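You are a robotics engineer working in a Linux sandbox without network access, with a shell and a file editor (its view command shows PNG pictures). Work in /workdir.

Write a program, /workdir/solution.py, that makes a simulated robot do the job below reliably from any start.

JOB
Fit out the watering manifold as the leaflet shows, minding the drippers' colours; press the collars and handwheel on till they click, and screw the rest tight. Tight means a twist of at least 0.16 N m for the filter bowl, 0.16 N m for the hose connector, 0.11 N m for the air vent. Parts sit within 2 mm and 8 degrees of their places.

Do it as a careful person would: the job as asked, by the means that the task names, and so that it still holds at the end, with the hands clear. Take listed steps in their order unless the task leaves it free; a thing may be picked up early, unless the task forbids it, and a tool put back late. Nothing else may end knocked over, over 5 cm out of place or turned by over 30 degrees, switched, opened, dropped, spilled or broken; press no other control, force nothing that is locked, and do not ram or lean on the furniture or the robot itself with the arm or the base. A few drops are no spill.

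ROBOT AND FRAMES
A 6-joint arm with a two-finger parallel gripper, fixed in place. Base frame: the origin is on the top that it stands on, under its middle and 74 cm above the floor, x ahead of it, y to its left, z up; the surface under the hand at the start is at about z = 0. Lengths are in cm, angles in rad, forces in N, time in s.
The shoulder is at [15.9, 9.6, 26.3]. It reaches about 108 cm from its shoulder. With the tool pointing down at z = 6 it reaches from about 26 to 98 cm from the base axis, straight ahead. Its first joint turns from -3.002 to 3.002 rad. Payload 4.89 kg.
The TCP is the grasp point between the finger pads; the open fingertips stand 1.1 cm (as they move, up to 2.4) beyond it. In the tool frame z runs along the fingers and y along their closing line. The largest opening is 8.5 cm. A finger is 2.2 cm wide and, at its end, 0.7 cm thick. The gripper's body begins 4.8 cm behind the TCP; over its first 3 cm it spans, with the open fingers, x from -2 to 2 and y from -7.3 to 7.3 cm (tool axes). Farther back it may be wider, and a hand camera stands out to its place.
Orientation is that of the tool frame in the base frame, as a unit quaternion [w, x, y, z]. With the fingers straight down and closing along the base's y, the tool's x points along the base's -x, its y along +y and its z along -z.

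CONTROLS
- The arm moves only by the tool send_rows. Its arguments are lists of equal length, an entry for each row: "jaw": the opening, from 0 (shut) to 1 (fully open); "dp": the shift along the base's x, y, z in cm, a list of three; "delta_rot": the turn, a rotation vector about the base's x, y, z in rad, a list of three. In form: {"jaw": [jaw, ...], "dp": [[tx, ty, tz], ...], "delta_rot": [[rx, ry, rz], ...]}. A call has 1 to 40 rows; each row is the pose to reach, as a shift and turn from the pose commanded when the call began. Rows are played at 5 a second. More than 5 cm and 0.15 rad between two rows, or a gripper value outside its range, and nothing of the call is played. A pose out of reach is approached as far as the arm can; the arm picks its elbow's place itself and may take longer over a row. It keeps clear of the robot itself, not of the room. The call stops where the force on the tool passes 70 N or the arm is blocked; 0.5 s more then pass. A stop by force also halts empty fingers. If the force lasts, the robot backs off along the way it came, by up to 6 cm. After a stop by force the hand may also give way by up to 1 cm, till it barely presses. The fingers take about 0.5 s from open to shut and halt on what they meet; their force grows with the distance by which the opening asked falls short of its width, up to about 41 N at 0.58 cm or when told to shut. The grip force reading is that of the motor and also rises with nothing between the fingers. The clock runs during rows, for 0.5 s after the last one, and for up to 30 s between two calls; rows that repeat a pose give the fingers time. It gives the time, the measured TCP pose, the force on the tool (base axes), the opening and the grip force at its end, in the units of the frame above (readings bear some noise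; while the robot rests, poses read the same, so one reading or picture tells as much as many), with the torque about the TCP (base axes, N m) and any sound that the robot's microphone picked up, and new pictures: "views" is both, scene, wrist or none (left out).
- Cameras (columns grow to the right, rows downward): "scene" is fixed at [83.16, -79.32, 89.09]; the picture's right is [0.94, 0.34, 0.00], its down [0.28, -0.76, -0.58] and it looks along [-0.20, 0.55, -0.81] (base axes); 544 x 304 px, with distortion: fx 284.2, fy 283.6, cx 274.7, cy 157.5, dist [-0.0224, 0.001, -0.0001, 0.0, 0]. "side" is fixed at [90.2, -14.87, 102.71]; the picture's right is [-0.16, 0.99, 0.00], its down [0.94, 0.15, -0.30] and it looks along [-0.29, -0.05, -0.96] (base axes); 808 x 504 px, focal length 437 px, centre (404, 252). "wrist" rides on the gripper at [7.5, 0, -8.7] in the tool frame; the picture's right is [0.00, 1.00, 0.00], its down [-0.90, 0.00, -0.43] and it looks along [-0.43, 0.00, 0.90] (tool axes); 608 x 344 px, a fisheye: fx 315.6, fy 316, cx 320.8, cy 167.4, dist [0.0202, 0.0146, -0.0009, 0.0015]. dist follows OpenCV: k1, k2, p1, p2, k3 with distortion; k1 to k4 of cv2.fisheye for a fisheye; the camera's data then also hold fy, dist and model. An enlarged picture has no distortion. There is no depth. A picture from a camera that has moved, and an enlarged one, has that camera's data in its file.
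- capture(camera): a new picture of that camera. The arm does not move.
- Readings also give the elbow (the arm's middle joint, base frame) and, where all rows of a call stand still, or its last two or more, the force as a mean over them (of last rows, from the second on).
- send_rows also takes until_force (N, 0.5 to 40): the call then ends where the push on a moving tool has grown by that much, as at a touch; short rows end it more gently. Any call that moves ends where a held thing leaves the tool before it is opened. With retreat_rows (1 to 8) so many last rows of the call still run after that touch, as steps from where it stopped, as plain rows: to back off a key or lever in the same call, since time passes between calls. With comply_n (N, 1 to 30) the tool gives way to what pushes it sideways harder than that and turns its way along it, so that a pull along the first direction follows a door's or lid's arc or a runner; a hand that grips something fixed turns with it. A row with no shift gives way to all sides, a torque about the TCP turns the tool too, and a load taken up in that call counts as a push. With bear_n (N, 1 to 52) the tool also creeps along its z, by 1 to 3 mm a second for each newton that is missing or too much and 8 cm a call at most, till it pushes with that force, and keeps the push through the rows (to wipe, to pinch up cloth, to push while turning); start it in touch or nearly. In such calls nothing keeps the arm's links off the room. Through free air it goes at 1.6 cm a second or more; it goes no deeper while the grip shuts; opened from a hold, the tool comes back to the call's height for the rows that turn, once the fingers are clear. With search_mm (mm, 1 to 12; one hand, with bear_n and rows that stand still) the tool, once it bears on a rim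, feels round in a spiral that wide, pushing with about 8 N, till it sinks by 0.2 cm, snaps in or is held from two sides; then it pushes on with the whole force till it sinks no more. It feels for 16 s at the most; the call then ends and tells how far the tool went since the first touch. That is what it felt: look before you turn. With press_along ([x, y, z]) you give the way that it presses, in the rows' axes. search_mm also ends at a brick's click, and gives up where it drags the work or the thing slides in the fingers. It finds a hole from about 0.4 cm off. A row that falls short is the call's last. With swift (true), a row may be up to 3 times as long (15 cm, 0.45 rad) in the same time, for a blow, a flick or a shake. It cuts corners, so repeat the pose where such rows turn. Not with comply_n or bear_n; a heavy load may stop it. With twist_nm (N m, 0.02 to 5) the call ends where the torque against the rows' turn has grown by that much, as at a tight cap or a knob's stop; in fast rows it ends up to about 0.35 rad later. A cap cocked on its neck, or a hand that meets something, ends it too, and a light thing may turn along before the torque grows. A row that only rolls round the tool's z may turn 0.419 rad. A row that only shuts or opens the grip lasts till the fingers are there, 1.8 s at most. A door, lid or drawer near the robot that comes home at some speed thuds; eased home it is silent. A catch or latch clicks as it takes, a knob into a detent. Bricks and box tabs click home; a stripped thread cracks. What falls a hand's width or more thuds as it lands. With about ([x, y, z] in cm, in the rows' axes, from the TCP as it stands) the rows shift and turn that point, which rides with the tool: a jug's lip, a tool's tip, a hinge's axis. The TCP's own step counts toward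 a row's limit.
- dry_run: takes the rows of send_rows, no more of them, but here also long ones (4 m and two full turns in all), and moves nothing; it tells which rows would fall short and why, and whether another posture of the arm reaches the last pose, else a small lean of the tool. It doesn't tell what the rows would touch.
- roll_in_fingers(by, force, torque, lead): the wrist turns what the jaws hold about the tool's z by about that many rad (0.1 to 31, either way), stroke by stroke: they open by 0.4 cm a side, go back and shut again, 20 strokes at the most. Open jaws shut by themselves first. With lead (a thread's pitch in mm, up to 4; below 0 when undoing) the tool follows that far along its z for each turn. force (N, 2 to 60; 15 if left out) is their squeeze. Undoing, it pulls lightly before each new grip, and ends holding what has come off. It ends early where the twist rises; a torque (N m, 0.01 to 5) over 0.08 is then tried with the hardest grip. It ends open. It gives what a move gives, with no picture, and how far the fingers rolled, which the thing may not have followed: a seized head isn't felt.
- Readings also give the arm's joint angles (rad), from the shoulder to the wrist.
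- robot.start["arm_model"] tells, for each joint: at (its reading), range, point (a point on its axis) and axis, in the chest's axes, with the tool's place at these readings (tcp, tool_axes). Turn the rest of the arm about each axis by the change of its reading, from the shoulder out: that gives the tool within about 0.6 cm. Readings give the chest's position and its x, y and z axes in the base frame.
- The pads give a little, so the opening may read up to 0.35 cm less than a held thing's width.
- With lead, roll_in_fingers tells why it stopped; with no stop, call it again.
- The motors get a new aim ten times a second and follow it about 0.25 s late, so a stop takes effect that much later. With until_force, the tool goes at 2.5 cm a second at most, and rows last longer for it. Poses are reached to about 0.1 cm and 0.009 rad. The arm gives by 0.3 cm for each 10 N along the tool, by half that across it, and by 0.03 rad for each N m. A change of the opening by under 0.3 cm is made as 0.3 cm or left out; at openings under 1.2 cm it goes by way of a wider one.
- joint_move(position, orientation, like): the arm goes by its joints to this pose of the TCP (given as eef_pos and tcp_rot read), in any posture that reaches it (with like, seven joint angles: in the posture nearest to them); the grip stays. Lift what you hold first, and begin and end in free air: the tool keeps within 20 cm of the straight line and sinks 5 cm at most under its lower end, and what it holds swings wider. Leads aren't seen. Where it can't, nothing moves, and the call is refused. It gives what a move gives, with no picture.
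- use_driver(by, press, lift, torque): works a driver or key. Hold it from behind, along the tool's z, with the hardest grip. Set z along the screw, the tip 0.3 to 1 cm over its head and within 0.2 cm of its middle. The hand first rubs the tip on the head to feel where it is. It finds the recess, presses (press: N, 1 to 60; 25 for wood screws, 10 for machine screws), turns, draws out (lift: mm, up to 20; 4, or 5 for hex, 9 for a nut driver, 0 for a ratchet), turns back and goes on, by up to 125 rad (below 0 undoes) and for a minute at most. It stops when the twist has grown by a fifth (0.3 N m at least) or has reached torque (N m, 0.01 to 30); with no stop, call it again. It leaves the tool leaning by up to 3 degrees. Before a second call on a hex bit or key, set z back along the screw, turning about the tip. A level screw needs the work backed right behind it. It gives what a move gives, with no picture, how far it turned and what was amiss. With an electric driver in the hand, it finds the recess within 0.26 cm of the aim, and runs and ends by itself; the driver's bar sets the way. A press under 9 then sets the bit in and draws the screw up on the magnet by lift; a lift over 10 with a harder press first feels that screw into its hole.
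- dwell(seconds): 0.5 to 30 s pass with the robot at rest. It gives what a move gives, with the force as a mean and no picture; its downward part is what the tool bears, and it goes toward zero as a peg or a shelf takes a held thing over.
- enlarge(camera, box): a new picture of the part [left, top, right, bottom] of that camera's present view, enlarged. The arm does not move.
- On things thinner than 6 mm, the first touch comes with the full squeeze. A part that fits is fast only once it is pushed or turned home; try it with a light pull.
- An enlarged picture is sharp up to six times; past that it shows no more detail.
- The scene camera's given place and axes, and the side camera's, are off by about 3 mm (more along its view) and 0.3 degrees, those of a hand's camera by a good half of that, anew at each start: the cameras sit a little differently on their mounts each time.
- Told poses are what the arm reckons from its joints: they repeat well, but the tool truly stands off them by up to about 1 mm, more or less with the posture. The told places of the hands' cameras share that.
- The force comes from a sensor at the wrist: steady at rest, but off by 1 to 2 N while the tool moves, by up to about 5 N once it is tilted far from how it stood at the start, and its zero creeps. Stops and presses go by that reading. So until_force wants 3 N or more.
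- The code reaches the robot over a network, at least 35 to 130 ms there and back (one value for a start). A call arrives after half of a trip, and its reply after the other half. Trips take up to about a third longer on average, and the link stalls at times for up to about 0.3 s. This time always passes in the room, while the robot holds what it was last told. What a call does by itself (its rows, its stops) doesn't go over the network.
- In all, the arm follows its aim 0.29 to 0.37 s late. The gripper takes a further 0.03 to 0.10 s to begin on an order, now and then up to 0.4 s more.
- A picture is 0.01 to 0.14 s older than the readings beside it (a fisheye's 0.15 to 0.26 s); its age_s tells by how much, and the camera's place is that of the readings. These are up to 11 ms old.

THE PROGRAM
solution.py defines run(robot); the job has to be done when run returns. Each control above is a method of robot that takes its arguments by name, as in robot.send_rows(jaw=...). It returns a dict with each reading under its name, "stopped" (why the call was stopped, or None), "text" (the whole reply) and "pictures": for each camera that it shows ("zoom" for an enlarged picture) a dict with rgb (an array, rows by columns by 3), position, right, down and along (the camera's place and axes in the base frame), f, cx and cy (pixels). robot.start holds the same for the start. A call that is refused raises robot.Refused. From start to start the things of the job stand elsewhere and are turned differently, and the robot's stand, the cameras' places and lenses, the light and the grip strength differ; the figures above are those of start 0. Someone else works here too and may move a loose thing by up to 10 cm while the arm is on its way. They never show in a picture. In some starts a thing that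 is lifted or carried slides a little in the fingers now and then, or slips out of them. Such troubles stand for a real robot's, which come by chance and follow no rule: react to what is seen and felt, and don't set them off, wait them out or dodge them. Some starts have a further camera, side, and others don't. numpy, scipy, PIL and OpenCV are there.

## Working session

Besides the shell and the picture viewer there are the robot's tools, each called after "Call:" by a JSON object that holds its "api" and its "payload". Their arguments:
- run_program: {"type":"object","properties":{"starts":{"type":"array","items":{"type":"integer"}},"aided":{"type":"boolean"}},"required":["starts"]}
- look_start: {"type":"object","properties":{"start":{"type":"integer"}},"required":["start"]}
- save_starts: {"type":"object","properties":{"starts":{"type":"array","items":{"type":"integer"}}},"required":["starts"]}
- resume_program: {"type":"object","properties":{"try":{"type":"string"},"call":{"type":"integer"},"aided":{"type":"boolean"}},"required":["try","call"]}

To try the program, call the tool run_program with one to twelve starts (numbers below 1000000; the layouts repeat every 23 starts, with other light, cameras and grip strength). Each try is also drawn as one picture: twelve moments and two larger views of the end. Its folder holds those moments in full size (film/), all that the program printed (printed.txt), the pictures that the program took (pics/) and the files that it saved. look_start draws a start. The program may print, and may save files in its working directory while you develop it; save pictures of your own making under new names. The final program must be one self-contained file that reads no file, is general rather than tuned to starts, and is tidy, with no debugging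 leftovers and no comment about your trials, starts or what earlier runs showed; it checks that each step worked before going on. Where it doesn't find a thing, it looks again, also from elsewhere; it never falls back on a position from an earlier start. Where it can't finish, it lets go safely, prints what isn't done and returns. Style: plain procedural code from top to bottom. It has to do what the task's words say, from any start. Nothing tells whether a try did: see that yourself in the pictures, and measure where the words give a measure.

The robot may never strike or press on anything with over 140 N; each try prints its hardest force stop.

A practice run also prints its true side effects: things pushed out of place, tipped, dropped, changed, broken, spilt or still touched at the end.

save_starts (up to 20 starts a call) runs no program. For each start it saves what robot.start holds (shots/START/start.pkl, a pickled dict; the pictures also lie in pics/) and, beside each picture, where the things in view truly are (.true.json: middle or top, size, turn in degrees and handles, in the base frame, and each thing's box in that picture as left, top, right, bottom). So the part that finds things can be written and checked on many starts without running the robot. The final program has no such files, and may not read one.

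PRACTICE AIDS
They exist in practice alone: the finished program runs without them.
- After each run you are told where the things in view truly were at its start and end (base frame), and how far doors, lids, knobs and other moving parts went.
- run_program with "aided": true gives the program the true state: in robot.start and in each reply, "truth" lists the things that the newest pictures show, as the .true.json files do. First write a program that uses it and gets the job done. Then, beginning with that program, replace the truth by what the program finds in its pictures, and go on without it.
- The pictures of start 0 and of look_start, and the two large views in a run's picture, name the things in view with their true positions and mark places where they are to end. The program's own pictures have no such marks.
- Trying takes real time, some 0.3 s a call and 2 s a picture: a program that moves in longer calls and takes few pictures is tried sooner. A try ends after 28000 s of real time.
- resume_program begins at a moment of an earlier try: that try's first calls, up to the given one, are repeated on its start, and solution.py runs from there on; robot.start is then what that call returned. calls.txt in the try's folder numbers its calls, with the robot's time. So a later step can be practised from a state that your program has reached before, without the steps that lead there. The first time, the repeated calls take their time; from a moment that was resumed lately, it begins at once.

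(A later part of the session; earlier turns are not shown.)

```bash
cd /workdir && cp solution.py final_073.py && sed -n 1,520p solution.py
```

```text
"""Fit out the watering manifold in the order that its leaflet shows.

Lengths are in cm, angles in rad, forces in N. A pose is a pair (rotation matrix, origin). Every
part is a solid of revolution, which is found by its colour and then measured by fitting its
outline to the edges in a picture of the hand's camera.
"""
from types import SimpleNamespace as Record

import cv2
import numpy as np

UP = np.array([0.0, 0.0, 1.0])
LEVEL = np.eye(3)

# ---------------------------------------------------------------------------------------------
# The kit

# Profiles as (radius, height) from the foot upward: the outside, then the bore.
SHAPES = {
    'dripper': ([(.45, 0), (.45, 1.0), (.86, 1.02), (.86, 1.28), (.62, 1.3), (.62, 2.9), (.46, 3.11),
                 (.24, 3.11), (.24, 3.52), (.34, 3.61), (.2, 4.21)], []),
    'collar': ([(1.41, 0), (1.41, 1.6)], [(1.11, 0), (1.11, 1.3), (.69, 1.3), (.69, 1.6)]),
    'hose connector': ([(1.4, 0), (1.4, 1.6), (.8, 1.7), (.8, 2.4), (.65, 2.42), (.65, 2.74),
                        (.8, 2.8), (.61, 4.01)], [(1.0, 0), (1.0, 1.2), (0, 1.2)]),
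    'air vent': ([(1.26, 0), (1.26, 2.4), (1.01, 2.8), (.4, 2.9), (.4, 3.3)], [(.7, 0), (.7, 1.2), (0, 1.2)]),
    'handwheel': ([(1.1, 0), (1.1, 1.4), (1.8, 1.4), (1.8, 2.3), (1.6, 2.51)], [(.45, 0), (.45, 1.2), (0, 1.2)]),
    'filter seal': ([(1.9, 0), (1.9, .8)], [(1.38, 0), (1.26, .12), (1.26, .68), (1.38, .8)]),
    'filter screen': ([(1.21, 0), (1.21, .8), (1.16, .8), (1.16, 4.2), (1.21, 4.2), (1.21, 5.0)],
                      [(.86, 0), (.75, .11), (.75, 4.89), (.86, 5.0)]),
    'filter bowl': ([(2.59, 0), (2.59, 1.6), (2.4, 1.62), (2.41, 7.29), (2.2, 7.75)], [(2.1, 0), (2.1, 7), (0, 7)]),
    'port': ([(1.04, 3.4), (1.04, 4.42), (.94, 4.58)], [(.5, 3.4), (.5, 4.48), (.61, 4.58)]),
    'inlet': ([(1.3, 3.0), (1.3, 3.7), (.9, 3.7), (.83, 5.0)], []),
    'valve': ([(1.29, 3.0), (1.29, 3.98), (1.21, 4.08), (.4, 4.1), (.4, 5.16), (.3, 5.26)], []),
    'head': ([(2.61, 3.0), (2.61, 3.45), (2.0, 3.5), (2.0, 4.65), (1.18, 4.7), (1.18, 5.25), (.7, 5.35),
              (.7, 6.6), (.55, 6.77)], []),
    'vent stub': ([(1.0, 3.3), (1.0, 3.75), (.62, 3.78), (.53, 4.85)], []),
    'pipe': ([(1.2, 0), (1.2, 8.3)], []),
}
# The corners of each profile that show as an edge.
RIMS = {
    'dripper': [0, 2, 3, 4, 5, 6, 9, 10], 'collar': [0, 1, 2, 4, 5], 'hose connector': [0, 1, 2, 6, 7, 8],
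    'air vent': [0, 1, 2, 3, 4, 5], 'handwheel': [0, 2, 3, 4, 5], 'filter seal': [0, 1, 3, 4, 5],
    'filter screen': [0, 1, 4, 5, 7, 8], 'filter bowl': [0, 1, 2, 3, 4, 5], 'port': [1, 2, 4], 'inlet': [1, 3],
    'valve': [1, 4, 5], 'head': [1, 2, 3, 4, 5, 6, 7, 8], 'vent stub': [1, 3],
}
REVERSIBLE = ('filter seal', 'filter screen')

# The manifold's frame: x runs along its ports from MINT to OLIVE, y away from the labels.
PORTS = [(-10.5 + 4.2 * k, -3.4) for k in range(6)]
INLET, VALVE, HEAD, VENT = (-10.5, 4.0), (-4.6, 4.0), (2.8, 4.22), (10.5, 4.01)
FITTINGS = [('port', at) for at in PORTS] + [('inlet', INLET), ('valve', VALVE), ('head', HEAD),
                                             ('vent stub', VENT)]
PIPES = ([((x, -3.4), 0) for x in (-12.45, -4.15, 4.15)] + [((x, 4), 0) for x in (-11.7, -4, 3.4)]
         + [((10.5, -3.8), np.pi / 2)])    # where each length of pipe begins, and its yaw
CLIPS = [(-8.4, -3.4), (8.4, -3.4), (-7.35, 4), (7.35, 4)]
BOARD = (13.45, 7.35, 1.1)                 # half length, half width and height of its base
LEAFLET = (21.0, 29.7, 0.52, 0.8)          # half width, length, lean and height of the lower edge

RACK = (0.6, 1.6, 3.4)                     # height of a dripper's foot and of the top, radius around a hole

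# For each kind of part: its shape, how many there are, and its colour against the table's wood: the
# hue in degrees (None for grey), how far that may be off, its strength, least and greatest brightness.
KINDS = {
    'blue dripper': ('dripper', 2, (231, 30, 50, -170, 30)),
    'yellow dripper': ('dripper', 2, (84, 25, 45, -120, 50)),
    'red dripper': ('dripper', 2, (0, 20, 55, -170, 30)),
    'collar': ('collar', 6, (None, 0, 0, -400, -8)),
    'hose connector': ('hose connector', 1, (72, 30, 30, -140, 60)),
    'air vent': ('air vent', 1, (None, 0, 0, -45, 120)),
    'handwheel': ('handwheel', 1, (153, 35, 22, -140, 60)),
    'filter seal': ('filter seal', 1, (21, 19, 28, -130, 40)),
    'filter screen': ('filter screen', 1, (None, 0, 0, -90, 120)),
    'filter bowl': ('filter bowl', 1, (224, 35, 15, -70, 90)),
}
SURE = 0.66                                # the merit of a close view's fit from which a part counts as found
DRIPPER_COLOURS = ['blue', 'yellow', 'red', 'red', 'blue', 'yellow']       # from MINT to OLIVE

# How each shape is held: the height of the middle of the grip, how far the fingertips reach below
# that, and the width there.
GRIPS = {
    'dripper': (2.2, .72, 1.24), 'collar': (1.0, .55, 2.82), 'hose connector': (1.0, .55, 2.78),
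    'air vent': (1.6, .8, 2.48), 'handwheel': (1.85, .85, 3.56), 'filter seal': (.5, .28, 3.76),
    'filter screen': (4.2, 1.0, 2.38), 'filter bowl': (5.4, 1.2, 4.76),
}
SEAL_SQUEEZED = 2.7                        # the opening that holds the soft seal
SEAL_ASTRIDE = 1.8                         # the opening that goes round the seal's wall
# For each shape, heights of its foot: at home, where it comes to rest before it is made fast, on
# the last rim that it could catch on, and when it just passes over its seat.
SEATS = {
    'dripper': (3.6, 3.6, 4.6, 4.6), 'collar': (3.8, 3.92, 4.6, 7.8), 'hose connector': (3.8, 4.42, 5.0, 5.0),
    'air vent': (3.8, 4.42, 4.9, 4.9), 'handwheel': (4.0, 4.12, 5.3, 5.3), 'filter seal': (4.8, 5.1, 5.4, 6.8),
    'filter screen': (5.4, 5.4, 6.8, 6.8), 'filter bowl': (3.6, 4.25, 4.8, 10.4),
}
# For each shape that is pressed home: the forces to try, and the opening that sets the fingertips on its top.
PRESSING = {
    'dripper': ((20,), 0), 'collar': ((16, 24, 32), 1.7), 'handwheel': ((16, 24, 32), 1.5),
    'filter seal': ((16, 26), 2.7), 'filter screen': ((20,), 1.5),
}
SNAPPING = ('collar', 'handwheel')
TIGHT = {'hose connector': 0.16, 'air vent': 0.11, 'filter bowl': 0.16}      # N m
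STEPS = ([(f'{colour} dripper', port) for colour, port in zip(DRIPPER_COLOURS, PORTS)]
         + [('collar', port) for port in PORTS]
         + [('hose connector', INLET), ('air vent', VENT), ('handwheel', VALVE), ('filter seal', HEAD),
            ('filter screen', HEAD), ('filter bowl', HEAD)])

# ---------------------------------------------------------------------------------------------
# The robot, with all joints at zero

JOINT_POINTS = np.array([[6, 0, 26.3], [6, 13.8, 26.3], [6, .7, 68.8], [6, .7, 108], [6, 13.4, 108], [16, 23.4, 108]])
JOINT_AXES = np.array([[0, 0, 1], [0, 1, 0], [0, 1, 0], [0, -1, 0], [-1, 0, 0], [0, 1, 0]], float)
JOINT_LIMITS = np.array([[-2.9, -1.6, 0.4, -1.11, -2.9, -2.95], [2.9, 1.9, 2.74, 4.7, 2.9, 2.95]])
TOOL_AT_ZERO = (np.array([[-1, 0, 0], [0, 0, 1], [0, 1, 0]], float), np.array([16, 37.6, 108]))
CAMERA_AT = np.array([7.48, 0.09, -8.77])
FULL_OPENING = 8.5
STAND_OFF = 5.5                            # from where the hand goes straight in to a part
MOST_TRIES = 3                             # at a seat, before the part is put down and taken anew


class Setback(Exception):
    """A step did not go as intended; the text says what was seen or felt."""

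# ---------------------------------------------------------------------------------------------
# Geometry

def turn(vector):
    return cv2.Rodrigues(np.asarray(vector, float))[0]


def turn_vector(rotation):
    return cv2.Rodrigues(rotation)[0].ravel()


def yawed(angle):
    return turn([0, 0, angle])


def unit(vectors):
    return vectors / (np.linalg.norm(vectors, axis=-1, keepdims=True) + 1e-12)


def wrap(angle):
    return (angle + np.pi) % (2 * np.pi) - np.pi


def to_world(pose, points):
    return np.asarray(points, float) @ pose[0].T + pose[1]


def to_local(pose, points):
    return (np.asarray(points, float) - pose[1]) @ pose[0]


def compose(outer, inner):
    return outer[0] @ inner[0], to_world(outer, inner[1])


def relative(outer, pose):
    return outer[0].T @ pose[0], to_local(outer, pose[1])


def standing(xy, z=0.0, yaw=0.0):
    return yawed(yaw), np.array([xy[0], xy[1], z], float)


def on_table(points):
    return points * [1, 1, 0]


def yaw_of(pose):
    return np.arctan2(pose[0][1, 0], pose[0][0, 0])


def lean_of(pose):
    """The angle between a pose's z axis and the vertical."""
    return np.arccos(np.clip(pose[0][2, 2], -1, 1))


def height_of(shape):
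    return SHAPES[shape][0][-1][1]


def radius_of(shape):
    return max(r for r, _ in SHAPES[shape][0])


def radii_at(profile, heights, beyond=None):
    """A profile's radius at these heights; beyond is the radius below and above it."""
    r, z = np.array(profile, float).T
    return np.interp(heights, z + 1e-6 * np.arange(len(z)), r, beyond, beyond)


def tip_length(gap):
    """How far the fingertips stand beyond the TCP at this opening."""
    return np.sqrt(32.5 - (gap / 2 - 0.6) ** 2) - 3.28


def leaflet_points(across, up):
    """Points of the leaflet's face, in the frame under the middle of its lower edge."""
    across, up = np.broadcast_arrays(np.asarray(across, float), np.asarray(up, float))
    return np.stack([across, up * np.sin(LEAFLET[2]), LEAFLET[3] + up * np.cos(LEAFLET[2])], -1)


# ---------------------------------------------------------------------------------------------
# Pictures

def wood_tone(tone):
    """The tone of the table's wood in a picture: the commonest light brown."""
    tone = tone[::3, ::3].reshape(-1, 3)
    warmth, redness, bright = tone[:, 0] - tone[:, 2], tone[:, 0] - tone[:, 1], tone.mean(1)
    brown = (warmth > 5) & (warmth < 60) & (redness > 0.15 * warmth) & (redness < 0.8 * warmth) & (bright > 450)
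    if brown.sum() < 200:
        return np.float32([525, 516, 503])
    brown &= bright >= np.percentile(bright[brown], 30)
    return np.median(tone[brown], 0)


def make_view(picture, hand=None, gap=None):
    """A picture with its camera; hand and gap are given where the camera rides on the hand."""
    axes = np.array([picture['right'], picture['down'], picture['along']], float).T
    left, _, right = np.linalg.svd(axes)
    tone = cv2.GaussianBlur(100 * np.log(picture['rgb'].astype(np.float32) + 25), (0, 0), 0.7)
    dx, dy = (cv2.Sobel(tone, -1, a, b, scale=0.125) for a, b in ((1, 0), (0, 1)))
    return Record(pose=(left @ right, np.array(picture['position'], float)), hand=hand, gap=gap,
                  tone=tone, wood=wood_tone(tone), colours={}, size=tone.shape[1::-1],
                  slopes=np.dstack([(dx * dx).sum(2), (dx * dy).sum(2), (dy * dy).sum(2)]),
                  focal=np.array([picture['f'], picture.get('fy', picture['f'])]),
                  centre=np.array([picture['cx'], picture['cy']]) - 0.5,
                  dist=np.array(picture.get('dist', np.zeros(5)), float), fisheye=picture.get('model') == 'fisheye')


def project(view, points):
    """The pixels at which a view shows these points."""
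    local = to_local(view.pose, points)
    flat = local[..., :2] / np.maximum(local[..., 2:], 1e-3)
    r, k = np.linalg.norm(flat, axis=-1, keepdims=True) + 1e-12, view.dist
    if view.fisheye:
        a = np.arctan(r)
        flat = flat / r * a * (1 + a ** 2 * (k[0] + a ** 2 * (k[1] + a ** 2 * (k[2] + a ** 2 * k[3]))))
    else:
        r = np.minimum(r, 1.5)
        flat = flat * (1 + r ** 2 * (k[0] + r ** 2 * k[1]))
    return np.clip(flat * view.focal + view.centre, -3000, 3000)


def pixels_per_cm(view, point):
    return view.focal[0] / np.linalg.norm(point - view.pose[1])


def sample(image, pixels):
    """The image's values at a two-dimensional array of pixels."""
    return cv2.remap(image, pixels.astype(np.float32), None, cv2.INTER_LINEAR, borderMode=cv2.BORDER_REPLICATE)


def behind_box(eye, points, low, high):
    """Which points have the box low..high between them and the eye."""
    way = points - eye
    way = np.where(np.abs(way) < 1e-9, 1e-9, way)
    a, b = (np.array(low) - eye) / way, (np.array(high) - eye) / way
    enter, leave = np.minimum(a, b).max(-1), np.maximum(a, b).min(-1)
    return (enter < leave) & (enter < 1) & (leave > 0)


def in_sight(view, points):
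    """Which points are inside the picture and not behind the fingers."""
    pixels = project(view, points)
    seen = ((pixels > 3) & (pixels < np.array(view.size) - 4)).all(-1)
    if view.hand is not None:
        eye, local = to_local(view.hand, view.pose[1]), to_local(view.hand, points)
        inner, tip = view.gap / 2, tip_length(view.gap)
        for mirror in ([1, 1, 1], [1, -1, 1]):
            for low, high in (((-1.1, inner - .03, tip - 4), (1.1, inner + .75, tip)),
                              ((-.8, inner + .5, tip - 4), (.8, inner + 1.45, tip - .6)),
                              ((-2, inner - .1, -9), (2, inner + 3.2, tip - 3.9))):
                seen &= ~behind_box(eye * mirror, local * mirror, low, high)
    return seen


# ---------------------------------------------------------------------------------------------
# Outlines and fitting them

def outline(shape, eye):
    """Points and tangents on a solid's rims and flanks, for an eye given in its own frame."""
    outside, bore = SHAPES[shape]
    points, tangents = [], []
    for r, z in np.array(outside + bore)[RIMS[shape]]:
        a = np.linspace(0, 2 * np.pi, int(10 + 22 * r), endpoint=False)
        points.append(np.c_[r * np.cos(a), r * np.sin(a), np.full(len(a), z)])
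        tangents.append(np.c_[-np.sin(a), np.cos(a), 0 * a])
    for (r0, z0), (r1, z1) in zip(outside, outside[1:]):
        if z1 - z0 < 0.35:
            continue
        graze = (r0 + (eye[2] - z0) * (r1 - r0) / (z1 - z0)) / (np.hypot(eye[0], eye[1]) + 1e-6)
        for side in (1, -1) if abs(graze) < 0.9 else ():
            a = np.arctan2(eye[1], eye[0]) + side * np.arccos(graze)
            ends = np.array([[r * np.cos(a), r * np.sin(a), z] for r, z in ((r0, z0), (r1, z1))])
            line, along = line_points(*ends, 0.3)
            points.append(line)
            tangents.append(along)
    return np.vstack(points), np.vstack(tangents)


def line_points(start, end, step):
    """Points along a line, and its direction at each."""
    count = max(1, int(np.linalg.norm(end - start) / step))
    points = start + (np.arange(count)[:, None] + 0.5) / count * (end - start)
    return points, np.tile(unit(end - start), (count, 1))


def polygon_points(corners, step):
    """Points along the sides of a polygon, and the side's direction at each."""
    corners = np.array(corners, float)
    sides = [line_points(a, b, step) for a, b in zip(corners, np.roll(corners, -1, 0))]
    return np.vstack([s[0] for s in sides]), np.vstack([s[1] for s in sides])


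def behind_solid(shape, eye, points):
    """Which points a solid hides from the eye; all are given in the solid's frame."""
    outside, bore = (np.array(p, float).reshape(-1, 2) for p in SHAPES[shape])
    way = unit(eye - points)
    middle = np.array([0, 0, outside[[0, -1], 1].mean()])
    bulk = np.linalg.norm(outside - [0, middle[2]], axis=1).max()
    ahead = ((middle - points) * way).sum(1)
    near = (np.linalg.norm(points + way * ahead[:, None] - middle, axis=1) < bulk) & (ahead > -bulk)
    first = np.maximum(ahead[near] - bulk, 0.05)
    steps = first[:, None] + (ahead[near] + bulk - first)[:, None] * np.linspace(0, 1, 40) ** 1.5
    path = points[near, None] + way[near, None] * steps[..., None]
    r, z = np.hypot(path[..., 0], path[..., 1]), path[..., 2]
    inside = r < radii_at(outside, z, 0) - 0.01
    if len(bore):
        inside &= r > radii_at(bore, z) + 0.01
    near[near] = inside.any(1)
    return near


def visible_edges(view, pose, model):
    """The points and tangents of a model's edges that this view shows, in the base frame.

    A model has solids and screens, as (shape, pose in the model), and may have straight lines.
    Screens only hide what lies behind them."""
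    eye = to_local(pose, view.pose[1])
    pieces = [model.lines] if model.lines else []
    for shape, place in model.solids:
        points, tangents = outline(shape, to_local(place, eye))
        pieces.append((to_world(place, points), tangents @ place[0].T))
    points, tangents = (np.vstack(column) for column in zip(*pieces))
    seen = in_sight(view, to_world(pose, points))
    for shape, place in model.solids + model.screens:
        seen[seen] = ~behind_solid(shape, to_local(place, eye), to_local(place, points[seen]))
    return to_world(pose, points[seen]), tangents[seen] @ pose[0].T


def make_model(solids=(), screens=(), lines=None):
    return Record(solids=list(solids), screens=list(screens), lines=lines)


def picture_normals(view, points, tangents):
    """The pixels of outline points, and the picture's directions along and across the outline there."""
    pixels = project(view, points)
    along = unit(project(view, points + 0.01 * tangents) - pixels)
    return pixels, along, along[:, ::-1] * [-1, 1]


def edge_strength(view, pixels, normals):
    """How clearly the picture has an edge across these normals, from -1 to 1."""
    xx, xy, yy = np.moveaxis(sample(view.slopes, pixels), -1, 0)
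    across = np.maximum(xx * normals[:, 0] ** 2 + 2 * xy * normals.prod(1) + yy * normals[:, 1] ** 2, 0)
    across, along = np.sqrt(across), np.sqrt(np.maximum(xx + yy - across, 0))
    return (across - along) / (across + along + 9)


def edge_offsets(view, points, tangents, reach):
    """For each outline point: how many pixels off the picture's edge is, how clear that edge is,
    how a shift of the point moves it across the edge, and whether that edge runs the right way."""
    pixels, along, normals = picture_normals(view, points, tangents)
    steps = np.arange(-reach - 1, reach + 1.01, 0.5)
    across = pixels[:, None] + normals[:, None] * steps[:, None]
    tone = sum(sample(view.tone, across + k * along[:, None]) for k in (-1, 0, 1)) / 3
    slope = np.linalg.norm(tone[:, 2:] - tone[:, :-2], axis=2)
    before, here, after, steps = slope[:, :-2], slope[:, 1:-1], slope[:, 2:], steps[2:-2]
    merit = np.sqrt(here) * (here >= after) * (here > before) * np.exp(-0.5 * (steps / (0.6 * reach)) ** 2)
    best = np.arange(len(points)), merit.argmax(1)
    bend = np.minimum(before[best] - 2 * here[best] + after[best], -1e-6)
    offsets = steps[best[1]] + np.clip(0.25 * (before[best] - after[best]) / bend, -0.5, 0.5)
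    clarity = np.clip((here[best] - 2) / 8, 0, 1) * (merit[best] > 0)
    gains = np.stack([((project(view, points + 0.01 * e) - pixels) * normals).sum(1) / 0.01 for e in LEVEL], 1)
    crisp = edge_strength(view, (pixels + normals * offsets[:, None])[None], normals)[0] > 0.12
    return offsets, clarity, gains, crisp


def nudged(pose, step, pivot=(0, 0, 0)):
    """The pose after a shift and a turn about a pivot, all given in its own frame."""
    rotation = turn(step[3:])
    return compose(pose, (rotation, step[:3] + pivot - rotation @ pivot))


def slide(view, pose, model, spans, pivot=(0, 0, 0)):
    """The pose on a grid of shifts and turns (spans, in its own frame) that lies best on edges."""
    points, tangents = visible_edges(view, pose, model)
    if len(points) < 8:
        return pose
    keep = slice(None, None, 1 + len(points) // 250)
    normals = picture_normals(view, points[keep], tangents[keep])[2]
    arms = to_local(pose, points[keep]) - pivot
    pitch = 1.6 / pixels_per_cm(view, points.mean(0))
    pitches = [pitch] * 3 + [pitch / np.linalg.norm(arms, axis=1).mean()] * 3
    axes = [np.linspace(-s, s, 2 * min(int(np.ceil(s / p)), 12) + 1) for s, p in zip(spans, pitches)]
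    steps = np.stack(np.meshgrid(*axes), -1).reshape(-1, 6)
    moved = arms + pivot + steps[:, None, :3] + np.cross(steps[:, None, 3:], arms)
    score = edge_strength(view, project(view, to_world(pose, moved)), normals).mean(1)
    return nudged(pose, steps[score.argmax()], pivot)


def fit(views, pose, model, slack, reaches=(3, 2, 1.5, 1.5), pivot=(0, 0, 0)):
    """Fit a model's pose to the edges of some views; slack is how free each shift and turn is.

    Gives the pose and the share of the visible outline that then lies on an edge."""
    stiffness, total = np.diag(1 / np.maximum(slack, 1e-5) ** 2), np.zeros(6)
    for reach in reaches:
        edges = [(view,) + visible_edges(view, pose, model) for view in views]
        edges = [edge + edge_offsets(*edge, reach) for edge in edges if len(edge[1]) >= 15]
        if not edges:
            return pose, 0.0
        points, _, offsets, clarity, gains, crisp = (np.concatenate(column) for column in list(zip(*edges))[1:])
        gains = gains @ pose[0]
        gains = np.c_[gains, np.cross(to_local(pose, points) - pivot, gains)]
        step = np.zeros(6)
        for _ in range(3):
            weights = clarity / (1 + ((offsets - gains @ step) / (0.35 * reach)) ** 2)
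            step = np.linalg.solve(gains.T @ (gains * weights[:, None]) + stiffness,
                                   gains.T @ (weights * offsets) - stiffness @ total)
        pose, total = nudged(pose, step, pivot), total + step
    return pose, float(np.mean(crisp * np.exp(-0.5 * ((offsets - gains @ step) / (0.2 + reach / 3)) ** 2)))


def remount(view, mount):
    """Correct a view of the hand's camera for how that camera really sits on the hand."""
    rotation = view.hand[0]
    view.pose = (turn(rotation @ mount[3:]) @ view.pose[0], view.pose[1] + rotation @ mount[:3])


def calibrate(views, pose, model):
    """Fit the manifold's pose and the mounting error of the hand's camera to several views at once."""
    stiffness = np.diag(1 / np.array([1, 1, 1e-4, 1e-4, 1e-4, .1, .15, .15, .25, .003, .003, .003]) ** 2)
    total = np.zeros(12)
    for reach in (5, 4, 3, 2, 1.5, 1.5, 1.5):
        rows = []
        for view in views:
            points, tangents = visible_edges(view, pose, model)
            offsets, clarity, gains, _ = edge_offsets(view, points, tangents, reach)
            rows.append(np.c_[gains @ pose[0], np.cross(points - pose[1], gains) @ pose[0], -gains @ view.hand[0],
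                              -np.cross(points - view.pose[1], gains) @ view.hand[0], offsets, clarity])
        rows = np.vstack(rows)
        gains, offsets, clarity, step = rows[:, :12], rows[:, 12], rows[:, 13], np.zeros(12)
        for _ in range(4):
            weights = 0.3 * clarity / (1 + ((offsets - gains @ step) / (0.35 * reach)) ** 2)
            step = np.linalg.solve(gains.T @ (gains * weights[:, None]) + stiffness,
                                   gains.T @ (weights * offsets) - stiffness @ total)
        pose, total = nudged(pose, step[:6]), total + step
        for view in views:
            remount(view, step[6:])
    return pose, total[6:]


# ---------------------------------------------------------------------------------------------
# Finding the manifold and the leaflet

def tones(view):
    """Brightness and warmth (red against blue) of each pixel."""
    tone = view.tone / 100
    return tone.mean(2), tone[..., 0] - tone[..., 2]


def sweep(view, image, points, xs, ys, yaws):
    """The image's mean over a group of points, for each place and yaw of the thing that has them.
    xs and ys are in steps of 1 cm. Points that are out of sight count as the image's mean."""
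    points = np.array(points, float)
    pad = int(np.linalg.norm(points[:, :2], axis=1).max()) + 2
    grid = np.stack(np.meshgrid(np.arange(xs[0] - pad, xs[-1] + pad + 1, 0.5),
                                np.arange(ys[0] - pad, ys[-1] + pad + 1, 0.5), indexing='ij'), -1)
    total = np.zeros((len(yaws), len(xs), len(ys)), np.float32)
    for z in np.unique(points[:, 2]):
        plane = np.dstack([grid, np.full(grid.shape[:2], z)])
        layer = np.where(in_sight(view, plane), sample(image, project(view, plane)), image.mean())
        for k, yaw in enumerate(yaws):
            for i, j in np.rint(2 * ((points[points[:, 2] == z] @ yawed(yaw).T)[:, :2] + pad)).astype(int):
                total[k] += layer[i:i + 2 * len(xs):2, j:j + 2 * len(ys):2]
    return total / len(points)


def best_places(score, xs, ys, yaws, count):
    """The poses at the highest separate peaks of a sweep's score."""
    for _ in range(count):
        k, i, j = np.unravel_index(score.argmax(), score.shape)
        yield standing((xs[i], ys[j]), yaw=yaws[k])
        score[np.abs(wrap(yaws - yaws[k])) < 0.4, max(i - 4, 0):i + 5, max(j - 4, 0):j + 5] = -np.inf


def manifold_model(fitted=(), with_board=False):
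    """The manifold's edges, with the parts fitted so far as (shape, pose on the manifold)."""
    x, y, z = BOARD
    lines = polygon_points([(-x, -y, z), (x, -y, z), (x, y, z), (-x, y, z)], 0.4) if with_board else None
    return make_model([(shape, standing(at)) for shape, at in FITTINGS] + list(fitted), lines=lines)


def manifold_solids(job):
    """The manifold's pipes and fittings and the parts fitted so far, in the base frame."""
    pipes = [('pipe', (yawed(yaw) @ turn([0, np.pi / 2, 0]), np.r_[at, 2.2])) for at, yaw in PIPES]
    return [(shape, compose(job.manifold, pose)) for shape, pose in pipes + manifold_model(job.fitted).solids]


def on_seat(job, at, height=0.0):
    """The pose of a part that stands at this place of the manifold."""
    return compose(job.manifold, standing(at, height))


def spot_manifold(view, middle, span, fitted=()):
    """Search a square of the table for the manifold: a pale board with dark pipes on wood."""
    xs, ys = (np.arange(-span, span + 1.0) + round(m) for m in middle[:2])
    yaws = np.radians(np.arange(-180, 180, 5))
    bright, warm = tones(view)
```

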